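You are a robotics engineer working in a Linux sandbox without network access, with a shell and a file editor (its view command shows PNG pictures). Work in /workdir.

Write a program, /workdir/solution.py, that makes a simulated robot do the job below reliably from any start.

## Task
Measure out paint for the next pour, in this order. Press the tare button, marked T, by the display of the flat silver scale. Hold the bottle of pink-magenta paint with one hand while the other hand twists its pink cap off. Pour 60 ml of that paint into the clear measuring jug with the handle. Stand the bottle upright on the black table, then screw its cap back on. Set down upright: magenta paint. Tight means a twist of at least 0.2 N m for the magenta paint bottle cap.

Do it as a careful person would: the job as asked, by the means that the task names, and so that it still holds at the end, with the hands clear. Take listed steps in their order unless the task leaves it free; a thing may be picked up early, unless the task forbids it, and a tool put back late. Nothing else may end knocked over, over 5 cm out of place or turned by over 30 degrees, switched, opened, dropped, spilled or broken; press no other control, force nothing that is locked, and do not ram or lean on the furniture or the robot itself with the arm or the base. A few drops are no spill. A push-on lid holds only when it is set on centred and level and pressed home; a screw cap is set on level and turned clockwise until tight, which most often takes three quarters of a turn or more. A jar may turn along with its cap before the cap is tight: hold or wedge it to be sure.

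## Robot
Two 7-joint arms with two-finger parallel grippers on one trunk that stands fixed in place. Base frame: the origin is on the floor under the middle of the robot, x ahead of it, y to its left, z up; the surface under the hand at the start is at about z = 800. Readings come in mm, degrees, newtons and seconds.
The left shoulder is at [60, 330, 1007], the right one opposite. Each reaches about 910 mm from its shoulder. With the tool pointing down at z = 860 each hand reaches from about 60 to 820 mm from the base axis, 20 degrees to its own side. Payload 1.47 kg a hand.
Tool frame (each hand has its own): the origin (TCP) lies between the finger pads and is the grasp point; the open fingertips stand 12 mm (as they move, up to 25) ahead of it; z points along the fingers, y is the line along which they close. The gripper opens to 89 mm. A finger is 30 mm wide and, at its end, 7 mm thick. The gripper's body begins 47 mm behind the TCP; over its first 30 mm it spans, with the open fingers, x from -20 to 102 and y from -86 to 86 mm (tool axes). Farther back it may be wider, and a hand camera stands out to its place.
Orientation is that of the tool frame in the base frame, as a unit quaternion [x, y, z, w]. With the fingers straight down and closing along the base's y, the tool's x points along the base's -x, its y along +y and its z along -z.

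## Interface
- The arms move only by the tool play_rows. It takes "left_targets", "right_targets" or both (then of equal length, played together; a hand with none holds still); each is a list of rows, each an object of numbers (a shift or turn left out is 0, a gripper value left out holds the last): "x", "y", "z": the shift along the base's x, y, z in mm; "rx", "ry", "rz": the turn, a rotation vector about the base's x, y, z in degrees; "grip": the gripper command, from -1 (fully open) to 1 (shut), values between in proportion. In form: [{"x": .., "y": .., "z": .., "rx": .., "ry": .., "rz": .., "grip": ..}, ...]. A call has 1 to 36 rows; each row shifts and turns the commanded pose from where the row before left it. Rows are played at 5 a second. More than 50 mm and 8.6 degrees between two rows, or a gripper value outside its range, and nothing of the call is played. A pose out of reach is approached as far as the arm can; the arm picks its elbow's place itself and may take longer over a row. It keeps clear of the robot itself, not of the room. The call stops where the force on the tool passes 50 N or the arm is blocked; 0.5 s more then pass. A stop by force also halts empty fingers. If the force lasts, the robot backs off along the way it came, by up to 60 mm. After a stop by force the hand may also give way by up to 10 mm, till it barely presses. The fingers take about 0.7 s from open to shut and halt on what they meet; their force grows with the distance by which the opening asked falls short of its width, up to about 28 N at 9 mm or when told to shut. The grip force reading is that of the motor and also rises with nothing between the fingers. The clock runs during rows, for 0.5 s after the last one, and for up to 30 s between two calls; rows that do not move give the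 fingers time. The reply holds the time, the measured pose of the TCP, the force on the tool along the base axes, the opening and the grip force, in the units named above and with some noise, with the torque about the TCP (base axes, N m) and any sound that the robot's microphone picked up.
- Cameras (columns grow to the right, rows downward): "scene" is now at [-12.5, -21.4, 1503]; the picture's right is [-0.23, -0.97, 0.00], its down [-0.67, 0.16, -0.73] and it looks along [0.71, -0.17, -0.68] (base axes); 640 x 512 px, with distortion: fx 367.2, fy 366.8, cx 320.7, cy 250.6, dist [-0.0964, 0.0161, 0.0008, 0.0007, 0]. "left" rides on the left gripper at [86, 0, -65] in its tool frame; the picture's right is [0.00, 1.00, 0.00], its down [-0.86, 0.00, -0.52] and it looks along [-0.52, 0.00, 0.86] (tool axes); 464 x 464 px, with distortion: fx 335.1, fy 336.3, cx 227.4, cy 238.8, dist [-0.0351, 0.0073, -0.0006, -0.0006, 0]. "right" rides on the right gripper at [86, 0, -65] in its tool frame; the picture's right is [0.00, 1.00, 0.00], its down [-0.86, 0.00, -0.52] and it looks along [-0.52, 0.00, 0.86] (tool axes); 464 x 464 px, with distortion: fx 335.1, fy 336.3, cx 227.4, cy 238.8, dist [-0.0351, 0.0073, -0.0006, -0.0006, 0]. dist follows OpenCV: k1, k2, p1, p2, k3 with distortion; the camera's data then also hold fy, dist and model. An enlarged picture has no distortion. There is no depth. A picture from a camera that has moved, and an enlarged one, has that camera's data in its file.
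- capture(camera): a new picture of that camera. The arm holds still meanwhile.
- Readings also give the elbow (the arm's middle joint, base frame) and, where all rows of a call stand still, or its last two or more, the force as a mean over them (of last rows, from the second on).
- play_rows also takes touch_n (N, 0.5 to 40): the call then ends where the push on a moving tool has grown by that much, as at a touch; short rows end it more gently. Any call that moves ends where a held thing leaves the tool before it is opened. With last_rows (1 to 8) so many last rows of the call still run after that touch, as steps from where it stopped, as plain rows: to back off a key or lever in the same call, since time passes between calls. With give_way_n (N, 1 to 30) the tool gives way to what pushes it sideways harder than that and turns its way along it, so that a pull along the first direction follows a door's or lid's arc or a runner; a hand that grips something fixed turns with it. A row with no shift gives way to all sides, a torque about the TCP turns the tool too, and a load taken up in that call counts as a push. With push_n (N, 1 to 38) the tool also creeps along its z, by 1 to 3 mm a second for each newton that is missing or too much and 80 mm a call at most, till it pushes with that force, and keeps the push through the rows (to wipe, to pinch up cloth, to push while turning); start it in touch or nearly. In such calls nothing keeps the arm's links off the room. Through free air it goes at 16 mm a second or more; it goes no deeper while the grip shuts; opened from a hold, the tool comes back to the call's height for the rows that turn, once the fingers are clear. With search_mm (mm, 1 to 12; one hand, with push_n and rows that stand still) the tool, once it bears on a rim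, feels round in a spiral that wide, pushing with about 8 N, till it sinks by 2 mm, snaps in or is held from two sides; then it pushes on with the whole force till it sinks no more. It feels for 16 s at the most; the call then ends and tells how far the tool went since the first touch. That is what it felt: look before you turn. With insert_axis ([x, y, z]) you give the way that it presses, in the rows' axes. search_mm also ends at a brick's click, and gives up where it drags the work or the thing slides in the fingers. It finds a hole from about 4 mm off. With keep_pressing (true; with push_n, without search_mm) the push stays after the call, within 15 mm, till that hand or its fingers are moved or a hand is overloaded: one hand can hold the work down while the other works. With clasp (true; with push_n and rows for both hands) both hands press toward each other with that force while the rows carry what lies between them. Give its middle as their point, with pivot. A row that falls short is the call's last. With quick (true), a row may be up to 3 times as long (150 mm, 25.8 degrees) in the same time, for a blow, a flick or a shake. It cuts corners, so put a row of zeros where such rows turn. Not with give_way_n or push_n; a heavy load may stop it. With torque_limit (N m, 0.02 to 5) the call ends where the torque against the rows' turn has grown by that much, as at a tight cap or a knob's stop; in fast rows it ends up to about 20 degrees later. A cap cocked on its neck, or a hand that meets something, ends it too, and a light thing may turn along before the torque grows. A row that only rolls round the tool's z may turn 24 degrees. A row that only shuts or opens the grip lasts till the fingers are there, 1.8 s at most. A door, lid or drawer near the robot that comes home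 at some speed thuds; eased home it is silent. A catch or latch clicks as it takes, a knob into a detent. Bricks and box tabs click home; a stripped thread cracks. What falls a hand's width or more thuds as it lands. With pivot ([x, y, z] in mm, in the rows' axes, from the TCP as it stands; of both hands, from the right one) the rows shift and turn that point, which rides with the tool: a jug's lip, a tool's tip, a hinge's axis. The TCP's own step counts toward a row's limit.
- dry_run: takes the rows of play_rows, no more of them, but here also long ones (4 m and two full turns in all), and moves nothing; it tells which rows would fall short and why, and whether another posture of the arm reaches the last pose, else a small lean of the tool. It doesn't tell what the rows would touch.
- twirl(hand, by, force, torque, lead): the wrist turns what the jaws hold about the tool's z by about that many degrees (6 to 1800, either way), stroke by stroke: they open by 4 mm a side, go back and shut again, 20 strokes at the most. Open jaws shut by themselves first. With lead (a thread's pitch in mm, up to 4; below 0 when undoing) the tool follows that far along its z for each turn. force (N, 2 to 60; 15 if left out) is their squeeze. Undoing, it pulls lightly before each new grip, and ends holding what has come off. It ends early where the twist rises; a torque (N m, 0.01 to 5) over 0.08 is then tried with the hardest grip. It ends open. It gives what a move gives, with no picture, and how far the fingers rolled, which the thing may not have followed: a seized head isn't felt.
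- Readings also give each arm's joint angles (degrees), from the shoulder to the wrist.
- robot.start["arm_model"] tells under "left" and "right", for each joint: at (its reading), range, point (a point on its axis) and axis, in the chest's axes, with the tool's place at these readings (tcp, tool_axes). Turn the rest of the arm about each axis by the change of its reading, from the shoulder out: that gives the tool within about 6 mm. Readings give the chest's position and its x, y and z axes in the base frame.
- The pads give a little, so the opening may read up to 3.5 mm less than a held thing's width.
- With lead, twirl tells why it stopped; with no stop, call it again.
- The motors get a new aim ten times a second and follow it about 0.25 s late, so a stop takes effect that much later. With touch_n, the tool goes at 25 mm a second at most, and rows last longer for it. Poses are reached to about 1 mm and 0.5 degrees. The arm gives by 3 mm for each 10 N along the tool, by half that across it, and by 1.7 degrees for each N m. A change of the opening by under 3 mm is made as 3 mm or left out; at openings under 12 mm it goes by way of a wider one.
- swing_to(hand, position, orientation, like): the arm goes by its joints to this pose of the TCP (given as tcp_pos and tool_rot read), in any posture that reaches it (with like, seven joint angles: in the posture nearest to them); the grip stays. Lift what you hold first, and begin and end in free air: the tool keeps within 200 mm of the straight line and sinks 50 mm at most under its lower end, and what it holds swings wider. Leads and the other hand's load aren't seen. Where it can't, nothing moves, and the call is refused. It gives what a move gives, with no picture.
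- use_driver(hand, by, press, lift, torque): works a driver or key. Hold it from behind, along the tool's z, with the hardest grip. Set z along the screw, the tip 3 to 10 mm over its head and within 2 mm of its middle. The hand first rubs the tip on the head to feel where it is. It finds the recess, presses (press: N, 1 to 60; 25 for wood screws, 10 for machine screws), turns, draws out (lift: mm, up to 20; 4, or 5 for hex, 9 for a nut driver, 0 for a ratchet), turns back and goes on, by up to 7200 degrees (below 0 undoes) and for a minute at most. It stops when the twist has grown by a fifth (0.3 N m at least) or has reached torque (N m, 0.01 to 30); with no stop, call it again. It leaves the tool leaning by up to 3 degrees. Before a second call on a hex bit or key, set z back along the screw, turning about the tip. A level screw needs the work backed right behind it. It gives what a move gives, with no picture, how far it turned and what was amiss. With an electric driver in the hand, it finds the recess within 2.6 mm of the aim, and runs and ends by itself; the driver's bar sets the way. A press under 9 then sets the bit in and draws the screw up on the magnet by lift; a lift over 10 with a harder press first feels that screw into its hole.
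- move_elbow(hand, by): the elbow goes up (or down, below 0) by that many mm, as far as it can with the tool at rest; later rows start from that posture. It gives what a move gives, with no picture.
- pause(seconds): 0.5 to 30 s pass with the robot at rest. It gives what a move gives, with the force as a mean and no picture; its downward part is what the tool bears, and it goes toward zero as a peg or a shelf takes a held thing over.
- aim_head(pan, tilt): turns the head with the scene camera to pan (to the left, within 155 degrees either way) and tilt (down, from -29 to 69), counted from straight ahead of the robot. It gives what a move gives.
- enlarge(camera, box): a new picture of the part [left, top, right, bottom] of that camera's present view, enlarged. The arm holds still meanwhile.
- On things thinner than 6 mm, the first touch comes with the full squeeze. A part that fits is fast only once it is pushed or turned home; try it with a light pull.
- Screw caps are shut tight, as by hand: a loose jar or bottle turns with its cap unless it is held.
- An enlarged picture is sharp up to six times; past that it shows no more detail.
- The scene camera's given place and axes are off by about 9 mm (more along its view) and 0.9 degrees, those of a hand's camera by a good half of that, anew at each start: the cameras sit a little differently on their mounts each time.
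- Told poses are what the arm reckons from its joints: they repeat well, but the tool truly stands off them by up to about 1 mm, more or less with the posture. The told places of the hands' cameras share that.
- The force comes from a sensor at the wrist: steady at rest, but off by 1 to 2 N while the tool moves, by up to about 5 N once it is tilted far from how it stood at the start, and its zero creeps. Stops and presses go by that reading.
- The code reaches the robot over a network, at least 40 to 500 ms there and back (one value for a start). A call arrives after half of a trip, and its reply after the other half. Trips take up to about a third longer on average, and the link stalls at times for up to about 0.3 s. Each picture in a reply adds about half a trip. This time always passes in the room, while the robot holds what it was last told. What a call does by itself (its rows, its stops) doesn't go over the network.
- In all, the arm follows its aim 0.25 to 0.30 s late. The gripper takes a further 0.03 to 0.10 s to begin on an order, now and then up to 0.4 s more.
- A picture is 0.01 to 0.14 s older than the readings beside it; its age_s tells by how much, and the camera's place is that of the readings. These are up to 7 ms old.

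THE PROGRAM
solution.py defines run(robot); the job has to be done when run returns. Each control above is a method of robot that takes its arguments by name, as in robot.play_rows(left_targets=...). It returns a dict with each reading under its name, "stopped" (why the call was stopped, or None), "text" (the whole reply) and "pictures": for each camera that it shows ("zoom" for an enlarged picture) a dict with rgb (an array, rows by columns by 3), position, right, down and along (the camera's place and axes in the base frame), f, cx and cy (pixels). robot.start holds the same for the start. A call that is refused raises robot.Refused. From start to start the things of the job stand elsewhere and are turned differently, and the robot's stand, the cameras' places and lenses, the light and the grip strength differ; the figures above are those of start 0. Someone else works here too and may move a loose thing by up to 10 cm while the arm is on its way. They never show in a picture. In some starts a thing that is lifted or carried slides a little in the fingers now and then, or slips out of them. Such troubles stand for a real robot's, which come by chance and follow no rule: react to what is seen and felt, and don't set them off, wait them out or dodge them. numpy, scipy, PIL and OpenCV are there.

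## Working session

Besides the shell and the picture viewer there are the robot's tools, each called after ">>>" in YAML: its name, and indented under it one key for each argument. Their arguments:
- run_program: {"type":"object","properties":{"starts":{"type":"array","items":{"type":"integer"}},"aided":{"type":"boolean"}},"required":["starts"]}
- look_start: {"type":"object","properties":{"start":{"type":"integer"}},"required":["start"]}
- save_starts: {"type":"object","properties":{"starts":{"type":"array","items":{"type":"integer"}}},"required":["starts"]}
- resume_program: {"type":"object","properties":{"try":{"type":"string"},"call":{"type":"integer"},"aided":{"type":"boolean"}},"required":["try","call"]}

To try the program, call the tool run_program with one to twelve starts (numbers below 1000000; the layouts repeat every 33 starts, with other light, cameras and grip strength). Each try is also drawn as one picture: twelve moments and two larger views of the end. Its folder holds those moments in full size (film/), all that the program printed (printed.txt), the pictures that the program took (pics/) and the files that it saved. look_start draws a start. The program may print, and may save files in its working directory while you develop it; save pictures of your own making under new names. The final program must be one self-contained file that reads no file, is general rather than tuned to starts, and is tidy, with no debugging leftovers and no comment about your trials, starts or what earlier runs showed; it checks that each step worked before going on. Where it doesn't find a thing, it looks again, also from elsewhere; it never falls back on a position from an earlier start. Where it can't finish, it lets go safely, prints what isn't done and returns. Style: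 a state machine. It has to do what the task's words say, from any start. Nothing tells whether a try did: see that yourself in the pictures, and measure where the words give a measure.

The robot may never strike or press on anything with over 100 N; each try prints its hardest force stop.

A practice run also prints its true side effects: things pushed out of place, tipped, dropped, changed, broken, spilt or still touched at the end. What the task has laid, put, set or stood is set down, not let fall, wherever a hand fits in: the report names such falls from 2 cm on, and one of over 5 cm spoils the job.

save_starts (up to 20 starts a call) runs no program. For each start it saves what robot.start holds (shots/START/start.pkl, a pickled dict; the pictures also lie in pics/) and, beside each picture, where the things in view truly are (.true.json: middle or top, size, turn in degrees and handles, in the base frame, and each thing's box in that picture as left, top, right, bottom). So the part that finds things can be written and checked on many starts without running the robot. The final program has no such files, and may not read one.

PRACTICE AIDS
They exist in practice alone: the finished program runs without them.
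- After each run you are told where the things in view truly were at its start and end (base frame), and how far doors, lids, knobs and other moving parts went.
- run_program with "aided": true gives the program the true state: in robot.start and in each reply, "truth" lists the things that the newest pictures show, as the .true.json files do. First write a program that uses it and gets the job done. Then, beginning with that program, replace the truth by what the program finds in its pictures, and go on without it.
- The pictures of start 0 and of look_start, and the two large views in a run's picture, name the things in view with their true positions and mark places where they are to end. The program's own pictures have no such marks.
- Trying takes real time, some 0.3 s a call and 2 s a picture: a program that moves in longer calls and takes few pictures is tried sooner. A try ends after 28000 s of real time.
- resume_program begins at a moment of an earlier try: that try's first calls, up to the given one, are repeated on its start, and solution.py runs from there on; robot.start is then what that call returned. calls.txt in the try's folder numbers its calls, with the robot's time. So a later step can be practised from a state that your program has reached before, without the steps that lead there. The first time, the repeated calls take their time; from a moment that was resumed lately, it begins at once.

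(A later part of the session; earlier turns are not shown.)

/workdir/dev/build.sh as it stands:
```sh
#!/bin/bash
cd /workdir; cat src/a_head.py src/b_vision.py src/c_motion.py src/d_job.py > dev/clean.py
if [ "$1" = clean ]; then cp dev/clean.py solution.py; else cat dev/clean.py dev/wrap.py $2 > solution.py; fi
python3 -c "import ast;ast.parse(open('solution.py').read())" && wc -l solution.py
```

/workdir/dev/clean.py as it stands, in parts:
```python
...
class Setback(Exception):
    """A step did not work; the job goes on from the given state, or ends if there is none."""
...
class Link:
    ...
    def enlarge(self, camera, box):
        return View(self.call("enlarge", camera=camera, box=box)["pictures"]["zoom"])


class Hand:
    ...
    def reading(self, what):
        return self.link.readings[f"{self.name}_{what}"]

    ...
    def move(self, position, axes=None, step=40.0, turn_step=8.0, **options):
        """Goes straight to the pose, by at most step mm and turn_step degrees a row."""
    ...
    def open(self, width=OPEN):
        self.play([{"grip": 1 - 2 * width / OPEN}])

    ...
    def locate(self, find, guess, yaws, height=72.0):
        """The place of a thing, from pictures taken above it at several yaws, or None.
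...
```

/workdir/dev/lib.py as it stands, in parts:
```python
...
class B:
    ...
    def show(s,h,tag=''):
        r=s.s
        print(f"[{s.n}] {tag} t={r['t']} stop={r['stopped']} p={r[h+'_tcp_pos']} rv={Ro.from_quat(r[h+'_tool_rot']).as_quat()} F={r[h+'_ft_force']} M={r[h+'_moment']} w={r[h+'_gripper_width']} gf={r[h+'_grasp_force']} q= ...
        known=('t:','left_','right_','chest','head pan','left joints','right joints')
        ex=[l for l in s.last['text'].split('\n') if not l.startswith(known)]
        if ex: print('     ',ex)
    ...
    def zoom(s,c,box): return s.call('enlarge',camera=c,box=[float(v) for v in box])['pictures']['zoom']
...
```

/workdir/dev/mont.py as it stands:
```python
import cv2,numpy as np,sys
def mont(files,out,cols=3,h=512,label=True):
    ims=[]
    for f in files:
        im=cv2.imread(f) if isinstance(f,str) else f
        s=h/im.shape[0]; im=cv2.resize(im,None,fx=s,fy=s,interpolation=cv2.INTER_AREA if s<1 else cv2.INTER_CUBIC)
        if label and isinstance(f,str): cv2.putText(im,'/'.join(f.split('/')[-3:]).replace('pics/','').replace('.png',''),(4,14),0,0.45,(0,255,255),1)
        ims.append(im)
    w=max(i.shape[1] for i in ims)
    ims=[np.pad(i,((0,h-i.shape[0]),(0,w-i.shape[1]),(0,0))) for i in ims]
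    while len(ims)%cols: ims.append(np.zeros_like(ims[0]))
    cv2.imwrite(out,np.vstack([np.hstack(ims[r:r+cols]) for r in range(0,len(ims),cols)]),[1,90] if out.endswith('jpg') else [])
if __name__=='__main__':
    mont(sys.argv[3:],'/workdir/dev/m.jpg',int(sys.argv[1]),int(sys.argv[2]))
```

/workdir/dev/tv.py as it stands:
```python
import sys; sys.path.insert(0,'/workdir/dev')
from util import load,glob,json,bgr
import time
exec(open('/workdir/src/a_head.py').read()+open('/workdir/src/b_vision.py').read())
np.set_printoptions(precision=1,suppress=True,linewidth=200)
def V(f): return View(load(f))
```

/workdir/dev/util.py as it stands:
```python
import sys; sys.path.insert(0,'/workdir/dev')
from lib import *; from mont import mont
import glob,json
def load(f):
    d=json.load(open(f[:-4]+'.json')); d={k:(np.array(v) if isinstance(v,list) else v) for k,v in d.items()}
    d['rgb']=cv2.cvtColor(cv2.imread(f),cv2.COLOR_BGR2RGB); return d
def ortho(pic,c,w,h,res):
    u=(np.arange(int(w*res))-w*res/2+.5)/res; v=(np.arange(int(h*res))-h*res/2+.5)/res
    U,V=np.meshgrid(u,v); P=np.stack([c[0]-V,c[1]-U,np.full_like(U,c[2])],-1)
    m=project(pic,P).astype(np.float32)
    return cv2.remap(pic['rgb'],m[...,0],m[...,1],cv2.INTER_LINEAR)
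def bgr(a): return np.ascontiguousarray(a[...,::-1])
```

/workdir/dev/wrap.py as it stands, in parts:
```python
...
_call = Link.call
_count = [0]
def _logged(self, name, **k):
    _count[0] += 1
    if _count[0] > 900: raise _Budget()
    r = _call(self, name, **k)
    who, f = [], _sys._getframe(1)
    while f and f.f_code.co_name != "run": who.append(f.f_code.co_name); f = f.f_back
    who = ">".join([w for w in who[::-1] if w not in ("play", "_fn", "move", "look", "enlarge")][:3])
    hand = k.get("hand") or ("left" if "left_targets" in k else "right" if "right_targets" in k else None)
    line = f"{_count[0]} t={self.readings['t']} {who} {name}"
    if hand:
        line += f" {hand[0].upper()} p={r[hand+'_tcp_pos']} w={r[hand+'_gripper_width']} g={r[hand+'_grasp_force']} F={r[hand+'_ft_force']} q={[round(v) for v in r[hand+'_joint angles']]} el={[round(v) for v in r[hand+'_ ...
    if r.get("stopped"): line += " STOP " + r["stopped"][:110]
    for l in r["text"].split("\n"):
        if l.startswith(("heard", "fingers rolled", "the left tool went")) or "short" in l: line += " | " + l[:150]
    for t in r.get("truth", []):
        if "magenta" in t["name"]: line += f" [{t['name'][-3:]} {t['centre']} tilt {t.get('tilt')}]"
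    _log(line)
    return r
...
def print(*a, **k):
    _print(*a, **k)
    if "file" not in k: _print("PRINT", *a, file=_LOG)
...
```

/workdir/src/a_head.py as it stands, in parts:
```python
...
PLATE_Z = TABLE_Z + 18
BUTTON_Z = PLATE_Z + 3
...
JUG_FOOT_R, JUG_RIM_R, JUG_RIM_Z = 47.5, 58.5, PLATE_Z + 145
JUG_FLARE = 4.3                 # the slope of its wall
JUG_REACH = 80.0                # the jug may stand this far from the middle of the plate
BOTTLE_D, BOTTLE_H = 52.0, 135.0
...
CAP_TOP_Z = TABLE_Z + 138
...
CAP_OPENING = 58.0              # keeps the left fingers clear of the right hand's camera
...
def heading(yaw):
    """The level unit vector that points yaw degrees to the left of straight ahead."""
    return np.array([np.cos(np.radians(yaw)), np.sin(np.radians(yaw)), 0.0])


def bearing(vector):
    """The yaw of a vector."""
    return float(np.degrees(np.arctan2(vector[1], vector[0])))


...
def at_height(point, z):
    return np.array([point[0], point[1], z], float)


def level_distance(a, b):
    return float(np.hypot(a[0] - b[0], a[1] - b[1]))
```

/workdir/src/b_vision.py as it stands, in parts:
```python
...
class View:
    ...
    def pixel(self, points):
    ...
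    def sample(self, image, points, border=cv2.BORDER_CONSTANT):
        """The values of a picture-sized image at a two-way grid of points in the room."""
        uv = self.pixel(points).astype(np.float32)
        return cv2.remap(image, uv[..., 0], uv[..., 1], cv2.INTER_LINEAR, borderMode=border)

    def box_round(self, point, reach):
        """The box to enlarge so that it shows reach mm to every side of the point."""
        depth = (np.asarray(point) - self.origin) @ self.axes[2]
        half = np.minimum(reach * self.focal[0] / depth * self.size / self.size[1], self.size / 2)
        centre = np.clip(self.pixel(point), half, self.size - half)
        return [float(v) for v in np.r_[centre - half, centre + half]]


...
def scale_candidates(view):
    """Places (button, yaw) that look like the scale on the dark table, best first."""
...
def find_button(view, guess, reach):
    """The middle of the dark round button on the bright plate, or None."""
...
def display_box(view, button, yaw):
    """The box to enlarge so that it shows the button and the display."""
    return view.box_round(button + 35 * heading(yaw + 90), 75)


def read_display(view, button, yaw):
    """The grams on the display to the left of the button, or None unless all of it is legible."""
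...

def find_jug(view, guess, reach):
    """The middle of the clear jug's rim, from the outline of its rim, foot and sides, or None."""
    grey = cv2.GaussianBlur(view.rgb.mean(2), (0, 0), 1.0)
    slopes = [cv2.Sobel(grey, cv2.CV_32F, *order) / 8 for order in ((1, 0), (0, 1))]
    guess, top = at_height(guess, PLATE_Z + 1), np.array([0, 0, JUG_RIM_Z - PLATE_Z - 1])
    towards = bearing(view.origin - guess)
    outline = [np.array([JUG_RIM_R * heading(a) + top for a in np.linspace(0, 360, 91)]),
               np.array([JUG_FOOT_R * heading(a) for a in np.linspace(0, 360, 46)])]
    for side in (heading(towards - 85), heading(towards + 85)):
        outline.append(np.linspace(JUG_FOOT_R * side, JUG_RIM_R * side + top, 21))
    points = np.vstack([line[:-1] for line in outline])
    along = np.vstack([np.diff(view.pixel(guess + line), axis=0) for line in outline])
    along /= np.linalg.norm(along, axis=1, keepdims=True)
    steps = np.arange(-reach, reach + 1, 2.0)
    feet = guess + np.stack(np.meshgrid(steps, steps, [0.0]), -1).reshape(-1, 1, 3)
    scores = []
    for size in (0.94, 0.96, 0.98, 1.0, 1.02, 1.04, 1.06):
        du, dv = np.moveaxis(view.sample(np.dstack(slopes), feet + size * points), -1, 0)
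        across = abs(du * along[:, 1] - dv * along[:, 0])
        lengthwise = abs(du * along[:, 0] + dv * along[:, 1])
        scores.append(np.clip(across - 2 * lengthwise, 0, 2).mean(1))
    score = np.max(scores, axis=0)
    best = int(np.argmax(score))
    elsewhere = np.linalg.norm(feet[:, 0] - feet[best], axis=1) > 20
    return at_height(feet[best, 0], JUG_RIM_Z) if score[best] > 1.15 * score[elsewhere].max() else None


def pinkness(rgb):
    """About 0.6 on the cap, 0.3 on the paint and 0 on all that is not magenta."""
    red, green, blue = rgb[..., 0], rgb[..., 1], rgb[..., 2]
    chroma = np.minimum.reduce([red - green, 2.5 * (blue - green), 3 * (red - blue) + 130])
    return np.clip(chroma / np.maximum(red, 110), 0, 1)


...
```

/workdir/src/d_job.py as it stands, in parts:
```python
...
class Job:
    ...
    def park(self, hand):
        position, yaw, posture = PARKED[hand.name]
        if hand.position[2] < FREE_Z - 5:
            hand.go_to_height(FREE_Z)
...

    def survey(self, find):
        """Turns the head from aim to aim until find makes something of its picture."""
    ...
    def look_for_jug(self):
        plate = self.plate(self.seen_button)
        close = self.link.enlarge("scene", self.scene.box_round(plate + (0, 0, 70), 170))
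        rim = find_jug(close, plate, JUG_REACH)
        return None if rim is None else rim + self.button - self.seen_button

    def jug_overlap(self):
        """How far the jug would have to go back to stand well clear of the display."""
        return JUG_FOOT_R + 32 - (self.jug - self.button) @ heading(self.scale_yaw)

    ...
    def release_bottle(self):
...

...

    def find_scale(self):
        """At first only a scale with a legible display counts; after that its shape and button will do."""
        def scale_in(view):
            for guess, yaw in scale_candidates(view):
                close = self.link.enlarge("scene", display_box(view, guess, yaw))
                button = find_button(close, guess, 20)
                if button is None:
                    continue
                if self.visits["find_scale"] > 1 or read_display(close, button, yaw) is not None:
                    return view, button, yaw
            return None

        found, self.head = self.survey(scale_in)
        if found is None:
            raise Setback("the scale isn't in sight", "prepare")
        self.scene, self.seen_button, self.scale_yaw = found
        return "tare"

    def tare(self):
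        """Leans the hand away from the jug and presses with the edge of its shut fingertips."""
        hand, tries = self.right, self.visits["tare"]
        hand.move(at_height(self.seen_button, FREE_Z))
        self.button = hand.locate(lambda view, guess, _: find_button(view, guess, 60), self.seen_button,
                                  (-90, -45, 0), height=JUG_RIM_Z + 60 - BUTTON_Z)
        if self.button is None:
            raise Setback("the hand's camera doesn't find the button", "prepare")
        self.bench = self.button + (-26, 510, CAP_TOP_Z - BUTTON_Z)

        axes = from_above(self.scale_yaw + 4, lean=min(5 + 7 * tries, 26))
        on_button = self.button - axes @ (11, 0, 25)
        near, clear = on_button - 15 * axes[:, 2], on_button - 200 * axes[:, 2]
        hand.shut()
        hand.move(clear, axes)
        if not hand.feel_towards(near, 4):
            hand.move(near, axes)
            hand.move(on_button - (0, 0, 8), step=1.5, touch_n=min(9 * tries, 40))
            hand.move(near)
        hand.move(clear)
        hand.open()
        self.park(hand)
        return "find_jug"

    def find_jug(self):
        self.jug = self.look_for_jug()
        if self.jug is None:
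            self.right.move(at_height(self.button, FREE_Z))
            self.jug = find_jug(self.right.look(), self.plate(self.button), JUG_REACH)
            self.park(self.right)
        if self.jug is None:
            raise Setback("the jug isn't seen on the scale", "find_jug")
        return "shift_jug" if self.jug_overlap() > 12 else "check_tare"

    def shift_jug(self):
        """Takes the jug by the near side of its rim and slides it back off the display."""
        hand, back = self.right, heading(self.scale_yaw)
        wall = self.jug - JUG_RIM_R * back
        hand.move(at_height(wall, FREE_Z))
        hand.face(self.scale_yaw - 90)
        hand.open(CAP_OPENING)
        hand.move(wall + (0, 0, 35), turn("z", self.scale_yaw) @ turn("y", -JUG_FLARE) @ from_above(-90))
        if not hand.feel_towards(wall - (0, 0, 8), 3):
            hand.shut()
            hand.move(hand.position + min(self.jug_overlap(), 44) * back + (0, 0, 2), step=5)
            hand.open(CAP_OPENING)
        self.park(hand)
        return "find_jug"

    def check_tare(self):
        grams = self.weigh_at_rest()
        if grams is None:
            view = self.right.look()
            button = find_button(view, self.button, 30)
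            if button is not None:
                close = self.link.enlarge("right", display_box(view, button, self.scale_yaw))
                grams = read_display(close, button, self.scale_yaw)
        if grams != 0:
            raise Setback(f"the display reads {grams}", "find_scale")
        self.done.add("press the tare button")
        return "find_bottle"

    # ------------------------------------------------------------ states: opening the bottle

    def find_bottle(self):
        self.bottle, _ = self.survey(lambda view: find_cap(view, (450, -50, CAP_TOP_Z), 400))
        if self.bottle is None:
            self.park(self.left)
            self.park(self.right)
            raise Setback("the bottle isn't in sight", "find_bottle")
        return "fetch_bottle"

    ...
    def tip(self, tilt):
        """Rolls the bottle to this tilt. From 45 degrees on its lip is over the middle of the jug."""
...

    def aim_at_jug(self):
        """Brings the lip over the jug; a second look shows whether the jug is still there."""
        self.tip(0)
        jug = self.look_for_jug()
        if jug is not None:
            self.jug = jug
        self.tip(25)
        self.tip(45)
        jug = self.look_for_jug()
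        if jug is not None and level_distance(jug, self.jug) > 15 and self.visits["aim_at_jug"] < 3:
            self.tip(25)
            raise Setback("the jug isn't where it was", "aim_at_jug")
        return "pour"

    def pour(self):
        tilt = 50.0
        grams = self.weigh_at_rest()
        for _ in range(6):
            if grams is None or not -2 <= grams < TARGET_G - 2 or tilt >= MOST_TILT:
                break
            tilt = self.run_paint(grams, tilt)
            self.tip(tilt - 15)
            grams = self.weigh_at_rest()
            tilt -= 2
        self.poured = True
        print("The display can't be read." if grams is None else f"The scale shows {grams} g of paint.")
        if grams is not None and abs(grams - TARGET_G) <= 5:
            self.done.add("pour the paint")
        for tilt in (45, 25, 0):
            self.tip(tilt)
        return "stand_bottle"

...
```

```bash
cd /workdir && python3 - <<'EOF'
p='src/d_job.py'; s=open(p).read()
old=s[s.index("    def find_scale(self):"):s.index("    def tare(self):")]
new='''    def find_scale(self):
        def legible_scale(view):
            for guess, yaw in scale_candidates(view):
                close = self.link.enlarge("scene", display_box(view, guess, yaw))
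                button = find_button(close, guess, 20)
                if button is not None and read_display(close, button, yaw) is not None:
                    return view, button, yaw
            return None

        found, self.head = self.survey(legible_scale)
        if found is None:
            raise Setback("the scale isn't in sight", "prepare")
        self.scene, self.seen_button, self.scale_yaw = found
        self.button = self.seen_button
        return "tare"

'''
s=s.replace(old,new)
s=s.replace('''        self.button = hand.locate(lambda view, guess, _: find_button(view, guess, 60), self.seen_button,
                                  (-90, -45, 0), height=JUG_RIM_Z + 60 - BUTTON_Z)
        if self.button is None:
            raise Setback("the hand's camera doesn't find the button", "prepare")
        self.bench = self.button + (-26, 510, CAP_TOP_Z - BUTTON_Z)
''','''        button = hand.locate(lambda view, guess, _: find_button(view, guess, 60), self.seen_button,
                             (-90, -45, 0), height=JUG_RIM_Z + 60 - BUTTON_Z)
        if button is None:
            self.park(hand)
            raise Setback("the hand's camera doesn't find the button", "find_jug")
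        self.button = button
''')
s=s.replace('''        return "shift_jug" if self.jug_overlap() > 12 else "check_tare"''','''        return "shift_jug" if self.jug_overlap() > 0 else "check_tare"''')
s=s.replace('''        """How far the jug would have to go back to stand well clear of the display."""
        return JUG_FOOT_R + 32 - (''','''        """How far the jug would have to go back to stand clear of the display."""
        return JUG_FOOT_R + 16 - (''')
s=s.replace('''        hand.open(CAP_OPENING)
        hand.move(wall + (0, 0, 35), turn''','''        hand.move(wall + (0, 0, 35), turn''')
s=s.replace('''            hand.move(hand.position + min(self.jug_overlap(), 44) * back + (0, 0, 2), step=5)
            hand.open(CAP_OPENING)
''','''            if hand.reading("gripper_width") > 2:
                hand.move(hand.position + (self.jug_overlap() + 10) * back + (0, 0, 2), step=5)
            hand.open()
''')
s=s.replace('''        self.done.add("press the tare button")
        return "find_bottle"
''','''        self.done.add("press the tare button")
        return "regrip_bottle" if "twist the cap off" in self.done else "find_bottle"
''')
s=s.replace('''    def find_bottle(self):
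        self.bottle, _''','''    def find_bottle(self):
        self.bench = self.button + (-26, 510, CAP_TOP_Z - BUTTON_Z)
        self.bottle, _''')
old=s[s.index("    def aim_at_jug(self):"):s.index("    def pour(self):")]
new='''    def aim_at_jug(self):
        """Brings the lip over the jug; a second look shows whether the jug is still there."""
        self.tip(0)
        jug = self.look_for_jug()
        if jug is not None:
            self.jug = jug
        if jug is None and self.visits["aim_at_jug"] < 2 or self.jug_overlap() > 5:
            self.release_bottle()
            self.park(self.right)
            raise Setback("the jug isn't seen clear of the display", "find_jug")
        self.tip(25)
        self.tip(45)
        jug = self.look_for_jug()
        if (jug is None or level_distance(jug, self.jug) > 15) and self.visits["aim_at_jug"] < 4:
            self.tip(25)
            raise Setback("the jug isn't where it was", "aim_at_jug")
        return "pour"

'''
s=s.replace(old,new)
s=s.replace("self.scene.box_round(plate + (0, 0, 70), 170)","self.scene.box_round(plate + (0, 0, 70), 190)")
open(p,'w').write(s)
p='src/a_head.py'; s=open(p).read()
s=s.replace("JUG_REACH = 80.0                #","JUG_REACH = 100.0               #")
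open(p,'w').write(s)
EOF
cat > dev/t11.py <<'EOF'
exec(open('/workdir/dev/tv.py').read())
import re
for run in sorted(glob.glob('/workdir/runs/02[23]_*')+glob.glob('/workdir/runs/019_start1*')):
    L=open(run+'/log.txt').read()
    b=[float(v) for v in re.search(r'find_button -> \[\s*([-\d.]+)\s+([-\d.]+)',L).groups()]
    plate=np.array([b[0]+86,b[1]+55,821])
    out=[]
    for f in sorted(glob.glob(run+'/pics/*zoom.png')):
        v=V(f)
        if v.focal[0]<2200 and np.all(abs(v.pixel(plate+(0,0,70))-v.size/2)<30):
            t=time.time(); j=find_jug(v,plate,100); out.append((f[-12:-9],None if j is None else (j-plate)[:2].round()))
    print(run[14:],out, round(time.time()-t,1))
EOF
python3 dev/t11.py; grep "find_jug ->" runs/023_start{3,28,30}/log.txt | tr -s ' ' | tr '\n' ';'
```

```text
019_start13 [('035', array([22., -4.])), ('133', array([22., -4.]))] 1.3
019_start15 [('041', array([18., -2.])), ('133', array([16.,  0.]))] 1.3
019_start16 [('035', array([20.,  2.])), ('126', array([24., -2.]))] 1.4
019_start17 [('035', array([-8., 16.])), ('125', array([-8., 16.]))] 1.4
019_start18 [('035', array([20.,  0.])), ('147', array([20.,  0.]))] 1.4
019_start19 [('035', array([18., -2.])), ('129', array([18., -2.]))] 1.3
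022_start1 [('025', array([18.,  4.])), ('069', None), ('102', None), ('119', array([ -2., -24.])), ('154', None)] 1.0
022_start2 [('018', array([20.,  2.])), ('081', array([-56.,   8.])), ('095', array([-10.,  10.])), ('129', array([-10.,  10.]))] 1.0
022_start3 [('019', array([18.,  2.]))] 1.6
022_start4 [('019', array([22., -6.])), ('091', array([-48.,  -8.])), ('106', array([ -2., -12.])), ('140', array([-12.,  -8.]))] 1.0
023_start28 [('019', array([18., -2.])), ('065', array([ 4., 20.])), ('159', array([ 4., 20.])), ('163', array([ 4., 20.]))] 1.4
023_start3 [('019', array([18.,  2.])), ('084', array([-52.,  12.])), ('098', array([-12.,  14.])), ('132', array([-12.,  14.])), ('225', array([-14.,  14.])), ('228', array([-12.,  16.]))] 1.3
023_start30 [('018', array([16.,  0.])), ('081', array([-54.,  12.])), ('095', array([-12.,  12.])), ('129', array([-12.,  12.])), ('228', array([-14.,  14.])), ('231', array([-14.,  14.]))] 1.4
023_start31 [('018', array([20.,  0.]))] 1.5
runs/023_start3/log.txt: find_jug -> [ 499.8 -428.8 963. ];runs/023_start3/log.txt: find_jug -> [ 427.8 -418.5 963. ];runs/023_start3/log.txt: find_jug -> [ 467.8 -416.5 963. ];runs/023_start3/log.txt: find_jug -> [ 467.8 -416.5 963. ];runs/023_start3/log.txt: find_jug -> [ 467.8 -416.5 963. ];runs/023_start3/log.txt: find_jug -> [ 469.8 -416.5 963. ];runs/023_start28/log.txt: find_jug -> [ 543.2 -364.5 963. ];runs/023_start28/log.txt: find_jug -> [ 529.2 -342.5 963. ];runs/023_start28/log.txt: find_jug -> [ 529.2 -342.5 963. ];runs/023_start28/log.txt: find_jug -> [ 529.2 -342.5 963. ];runs/023_start30/log.txt: find_jug -> [ 495.8 -380.5 963. ];runs/023_start30/log.txt: find_jug -> [ 425.8 -368.5 963. ];runs/023_start30/log.txt: find_jug -> [ 467.8 -368.5 963. ];runs/023_start30/log.txt: find_jug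 -> [ 467.8 -368.5 963. ];runs/023_start30/log.txt: find_jug -> [ 465.8 -366.5 963. ];runs/023_start30/log.txt: find_jug -> [ 465.8 -366.5 963. ];
```

```bash
cd /workdir && grep "find_jug" runs/022_start1/log.txt | cut -c1-90 | tr -s ' ' | tr '\n' ';'; cat > dev/t12.py <<'EOF'
src=open('/workdir/src/b_vision.py').read().replace("    return at_height(feet[best, 0], JUG_RIM_Z) if score[best]","    global INFO; i2=np.argmax(np.where(elsewhere,score,0)); INFO=((feet[best,0]-guess)[:2],round(float(score[best]),2),(feet[i2,0]-guess)[:2],round(float(score[i2]),2))\n    return at_height(feet[best, 0], JUG_RIM_Z) if score[best]")
exec(open('/workdir/dev/tv.py').read()); exec(src)
import re
for run in sorted(glob.glob('/workdir/runs/022_start[124]')+glob.glob('/workdir/runs/023_start3*')):
    L=open(run+'/log.txt').read()
    b=[float(v) for v in re.search(r'find_button -> \[\s*([-\d.]+)\s+([-\d.]+)',L).groups()]
    plate=np.array([b[0]+86,b[1]+55,821])
    for f in sorted(glob.glob(run+'/pics/*zoom.png')):
        v=V(f)
        if v.focal[0]<2200 and np.all(abs(v.pixel(plate+(0,0,70))-v.size/2)<30):
            j=find_jug(v,plate,100); print(run[14:],f[-12:-9],*INFO)
EOF
python3 dev/t12.py; python3 dev/mont.py 2 600 runs/022_start1/pics/069_zoom.png runs/022_start1/pics/154_zoom.png
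```

```text
 find_jug -> [ 515.2 -447.8 963. ];56 t=84.5 find_jug>look_for_jug enlarge [tle [305.0, 21.0, 867.0] tilt 0] [cap [305.0, 21.; find_jug -> [ 485.2 -479.8 963. ];84 t=128.2 find_jug>look_for_jug enlarge [tle [305.0, 21.0, 867.0] tilt 0] [cap [305.0, 21; find_jug -> None;85 t=131.0 find_jug play_rows R p=[394.4, -484.7, 1119.5] w=88.8 g=0.0 F=[-0.4, 0.5, 0.1] ;86 t=131.0 find_jug capture [tle [305.0, 21.0, 867.0] tilt 0] [cap [305.0, 21.0, 931.0] ti; find_jug -> [ 458.4 -450.3 963. ];87 t=133.9 find_jug>park>swing swing_to R p=[299.4, -519.7, 1129.5] w=88.8 g=0.1 F=[-0.4, ;98 t=152.7 find_jug>look_for_jug enlarge [tle [305.0, 21.0, 867.0] tilt 0] [cap [305.0, 21; find_jug -> [ 495.2 -475.8 963. ];129 t=203.2 find_jug>look_for_jug enlarge [tle [305.0, 21.0, 867.0] tilt 0] [cap [305.0, 2; find_jug -> None;130 t=205.9 find_jug play_rows R p=[395.1, -485.2, 1119.8] w=88.8 g=0.1 F=[0.8, 0.1, 0.0] ;131 t=205.9 find_jug capture [tle [305.0, 21.0, 867.0] tilt 0] [cap [305.0, 21.0, 931.0] t; find_jug -> [ 464.6 -448.4 963. ];132 t=209.0 find_jug>park>swing swing_to R p=[300.3, -519.8, 1130.1] w=88.8 g=0.1 F=[0.1, ;022_start1 025 [18.  4.] 1.18 [ 12. -34.] 0.83
022_start1 069 [-18. -24.] 1.07 [ 16. -40.] 0.93
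022_start1 102 [-16. -24.] 1.11 [ 10. -38.] 0.97
022_start1 119 [ -2. -24.] 1.12 [ 16. -40.] 0.95
022_start1 154 [ -8. -22.] 1.09 [ 12. -34.] 1.06
022_start2 018 [20.  2.] 1.17 [ 42. -14.] 0.74
022_start2 081 [-56.   8.] 1.18 [-16. -18.] 0.89
022_start2 095 [-10.  10.] 1.18 [-24.  -8.] 0.76
022_start2 129 [-10.  10.] 1.23 [-22.  -8.] 0.78
022_start4 019 [22. -6.] 1.27 [ 12. -48.] 0.77
022_start4 091 [-48.  -8.] 1.34 [  6. -68.] 1.07
022_start4 106 [ -2. -12.] 1.25 [  6. -68.] 0.95
022_start4 140 [-12.  -8.] 1.29 [ 10. -48.] 0.79
023_start3 019 [18.  2.] 1.29 [ 14. -40.] 0.78
023_start3 084 [-52.  12.] 1.2 [ 10. -36.] 0.82
023_start3 098 [-12.  14.] 1.29 [ 14. -40.] 0.84
023_start3 132 [-12.  14.] 1.28 [ 14. -40.] 0.86
023_start3 225 [-14.  14.] 1.29 [ 14. -40.] 0.76
023_start3 228 [-12.  16.] 1.0 [6. 6.] 0.67
023_start30 018 [16.  0.] 1.26 [  8. -68.] 1.0
023_start30 081 [-54.  12.] 1.26 [  8. -70.] 1.04
023_start30 095 [-12.  12.] 1.27 [  4. -68.] 1.01
023_start30 129 [-12.  12.] 1.25 [  4. -68.] 0.99
023_start30 228 [-14.  14.] 1.29 [  2. -66.] 0.7
023_start30 231 [-14.  14.] 1.01 [-70.  40.] 0.62
023_start31 018 [20.  0.] 1.28 [ 12. -70.] 0.98
```

View /workdir/dev/m.jpg

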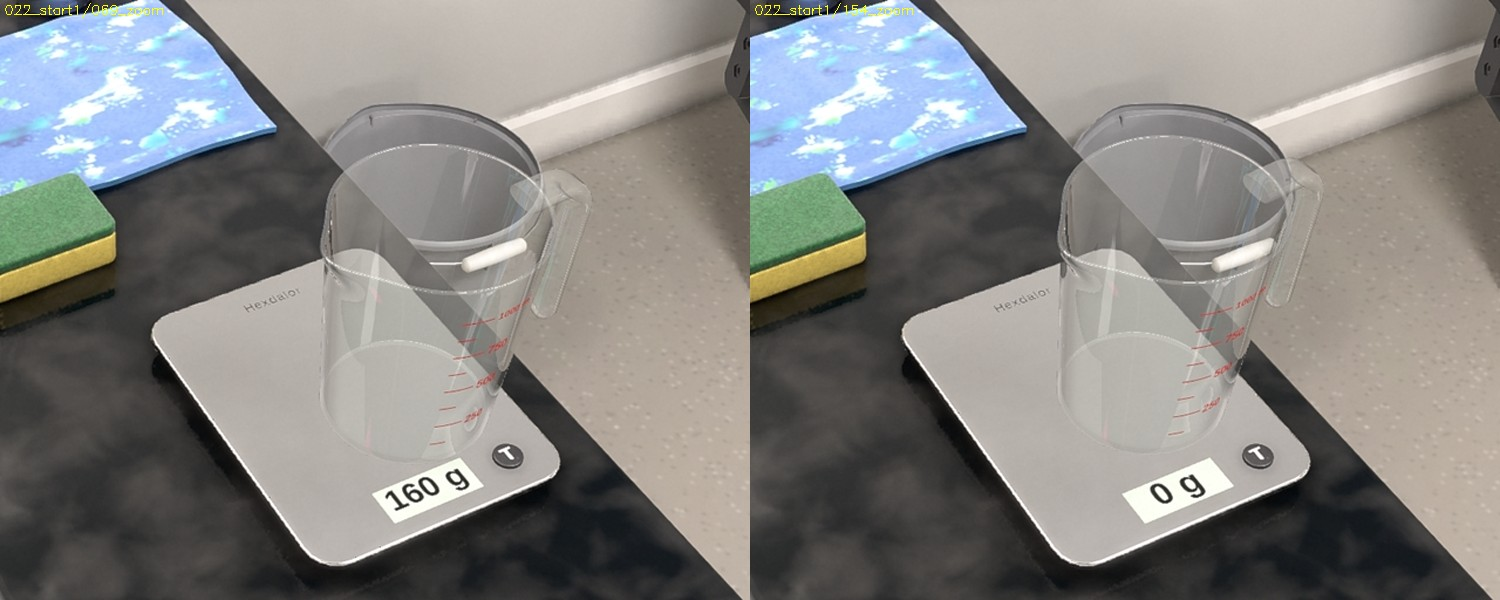

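```bash
cd /workdir && cat > dev/t12.py <<'EOF'
import sys
base=open('/workdir/src/b_vision.py').read().replace("    return at_height(feet[best, 0], JUG_RIM_Z) if score[best]","    global INFO; i2=np.argmax(np.where(elsewhere,score,0)); INFO=((feet[best,0]-guess)[:2],round(float(score[best]),2),(feet[i2,0]-guess)[:2],round(float(score[i2]),2))\n    return at_height(feet[best, 0], JUG_RIM_Z) if score[best]")
old="scores.append(np.clip(across - 2 * lengthwise, 0, 2).mean(1))"
variants={'old':old,
 'geo3':"e=np.clip(across - 2 * lengthwise, 0, 2); scores.append((e[:,:90].mean(1)*e[:,90:135].mean(1)*e[:,135:].mean(1))**(1/3))",
 'geo2':"e=np.clip(across - 2 * lengthwise, 0, 2); scores.append((e[:,:90].mean(1)*e[:,90:].mean(1))**(1/2))",
 'geo4':"e=np.clip(across - 2 * lengthwise, 0, 2); scores.append((e[:,:90].mean(1)*e[:,90:135].mean(1)*e[:,135:155].mean(1)*e[:,155:].mean(1))**(1/4))",
 'geo3c':"e=np.clip(across - 2 * lengthwise, 0, 1.2); scores.append((e[:,:90].mean(1)*e[:,90:135].mean(1)*e[:,135:].mean(1))**(1/3))"}
exec(open('/workdir/dev/tv.py').read())
import re
items=[]
for run in sorted(glob.glob('/workdir/runs/022_start[124]')+glob.glob('/workdir/runs/023_start*')+glob.glob('/workdir/runs/01[89]_start*')):
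    L=open(run+'/log.txt').read()
    b=[float(v) for v in re.search(r'find_button -> \[\s*([-\d.]+)\s+([-\d.]+)',L).groups()]
    plate=np.array([b[0]+86,b[1]+55,821]); n=0
    for f in sorted(glob.glob(run+'/pics/*zoom.png')):
        if json.load(open(f[:-4]+'.json'))['f']>2200: continue
        v=V(f)
        if np.all(abs(v.pixel(plate+(0,0,70))-v.size/2)<30):
            n+=1
            if '/01' in run and n>1: continue
            items.append((run[14:]+':'+f[-12:-9],v,plate))
name=sys.argv[1]
exec(base.replace(old,variants[name])); R=[]
for k,v,plate in items:
    find_jug(v,plate,100); R.append((round(INFO[1]/INFO[3],2),k,INFO[0].tolist(),INFO[1]))
json.dump(R,open(f'/tmp/j_{name}.json','w'))
print(name,len(R),sorted(R)[:5],'median',sorted(R)[len(R)//2][0],'minscore',min(r[3] for r in R))
EOF
for n in old geo3 geo2 geo4 geo3c; do python3 dev/t12.py $n & done; wait; python3 -c "
import json
o=json.load(open('/tmp/j_old.json'))
for n in 'geo3 geo2 geo4 geo3c'.split():
    r=json.load(open(f'/tmp/j_{n}.json')); print(n,[(a[1],a[2],b[2]) for a,b in zip(o,r) if abs(a[2][0]-b[2][0])+abs(a[2][1]-b[2][1])>8])"
```

```text
old 54 [(1.03, '022_start1:154', [-8.0, -22.0], 1.09), (1.09, '019_start27:043', [18.0, 2.0], 1.16), (1.14, '022_start1:102', [-16.0, -24.0], 1.11), (1.15, '022_start1:069', [-18.0, -24.0], 1.07), (1.18, '022_start1:119', [-2.0, -24.0], 1.12)] median 1.51 minscore 1.0
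geo3c 54 [(1.16, '022_start1:119', [-8.0, -22.0], 0.73), (1.19, '022_start1:154', [-8.0, -22.0], 0.74), (1.33, '022_start1:102', [-16.0, -24.0], 0.76), (1.35, '022_start1:069', [-18.0, -24.0], 0.73), (1.49, '019_start27:043', [20.0, -2.0], 0.73)] median 1.88 minscore 0.64
geo2 54 [(1.06, '022_start1:154', [-8.0, -22.0], 1.09), (1.18, '022_start1:102', [-16.0, -24.0], 1.1), (1.22, '022_start1:119', [-2.0, -24.0], 1.1), (1.24, '022_start1:069', [-18.0, -24.0], 1.07), (1.28, '019_start27:043', [18.0, 2.0], 1.13)] median 1.74 minscore 0.99
geo4 54 [(1.15, '022_start1:119', [-8.0, -22.0], 1.14), (1.16, '022_start1:154', [-8.0, -22.0], 1.15), (1.31, '022_start1:102', [-16.0, -24.0], 1.22), (1.39, '022_start1:069', [-18.0, -24.0], 1.15), (1.55, '022_start4:106', [-2.0, -12.0], 1.19)] median 1.87 minscore 1.02
geo3 54 [(1.16, '022_start1:119', [-8.0, -22.0], 1.1), (1.17, '022_start1:154', [-8.0, -22.0], 1.11), (1.34, '022_start1:102', [-16.0, -24.0], 1.17), (1.4, '022_start1:069', [-18.0, -24.0], 1.09), (1.48, '023_start30:231', [-10.0, 10.0], 0.95)] median 1.94 minscore 0.95
geo3 [('018_start26:035', [14.0, 2.0], [18.0, -4.0]), ('022_start2:081', [-56.0, 8.0], [-50.0, 4.0])]
geo2 [('022_start2:081', [-56.0, 8.0], [-50.0, 4.0])]
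geo4 [('022_start2:081', [-56.0, 8.0], [-50.0, 4.0])]
geo3c [('022_start2:081', [-56.0, 8.0], [-50.0, 4.0])]
```

```bash
cd /workdir && python3 - <<'EOF'
p='src/b_vision.py'; s=open(p).read()
old=s[s.index("def find_jug("):s.index("def pinkness(")]
new='''def find_jug(view, guess, reach):
    """The middle of the clear jug's rim, or None. The outlines of its rim, foot and sides all have to show."""
    grey = cv2.GaussianBlur(view.rgb.mean(2), (0, 0), 1.0)
    slopes = np.dstack([cv2.Sobel(grey, cv2.CV_32F, *order) / 8 for order in ((1, 0), (0, 1))])
    guess, top = at_height(guess, PLATE_Z + 1), np.array([0, 0, JUG_RIM_Z - PLATE_Z - 1])
    towards = bearing(view.origin - guess)
    outline = [np.array([JUG_RIM_R * heading(a) + top for a in np.linspace(0, 360, 91)]),
               np.array([JUG_FOOT_R * heading(a) for a in np.linspace(0, 360, 46)])]
    for side in (heading(towards - 85), heading(towards + 85)):
        outline.append(np.linspace(JUG_FOOT_R * side, JUG_RIM_R * side + top, 21))
    points = np.vstack([line[:-1] for line in outline])
    part_ends = np.cumsum([len(line) - 1 for line in outline[:2]])
    along = np.vstack([np.diff(view.pixel(guess + line), axis=0) for line in outline])
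    along /= np.linalg.norm(along, axis=1, keepdims=True)
    steps = np.arange(-reach, reach + 1, 2.0)
    feet = guess + np.stack(np.meshgrid(steps, steps, [0.0]), -1).reshape(-1, 1, 3)
    score = np.zeros(len(feet))
    for size in (0.94, 0.96, 0.98, 1.0, 1.02, 1.04, 1.06):
        du, dv = np.moveaxis(view.sample(slopes, feet + size * points), -1, 0)
        across = abs(du * along[:, 1] - dv * along[:, 0])
        lengthwise = abs(du * along[:, 0] + dv * along[:, 1])
        parts = np.split(np.clip(across - 2 * lengthwise, 0, 2), part_ends, axis=1)
        score = np.maximum(score, np.cbrt(np.prod([part.mean(1) for part in parts], axis=0)))
    best = int(np.argmax(score))
    elsewhere = np.linalg.norm(feet[:, 0] - feet[best], axis=1) > 20
    return at_height(feet[best, 0], JUG_RIM_Z) if score[best] > 1.13 * score[elsewhere].max() else None


'''
s=s.replace(old,new); open(p,'w').write(s)
p='src/d_job.py'; s=open(p).read()
s=s.replace('''        return "shift_jug" if self.jug_overlap() > 0 else "check_tare"''','''        if self.jug_overlap() > 0:
            return "shift_jug"
        return "regrip_bottle" if self.visits["pour"] else "check_tare"''')
open(p,'w').write(s)
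p='dev/wrap.py'; s=open(p).read()
s=s.replace('''        if "magenta" in t["name"]:''','''        if t["name"] == "measuring jug" and t["centre"] != _jug[0]: _jug[0] = t["centre"]; line += f" [JUG {t['centre']}]"
        if "magenta" in t["name"]:''').replace("_count = [0]\n","_count = [0]\n_jug = [None]\n")
open(p,'w').write(s)
EOF
dev/build.sh dev
```

```text
1131 solution.py
```

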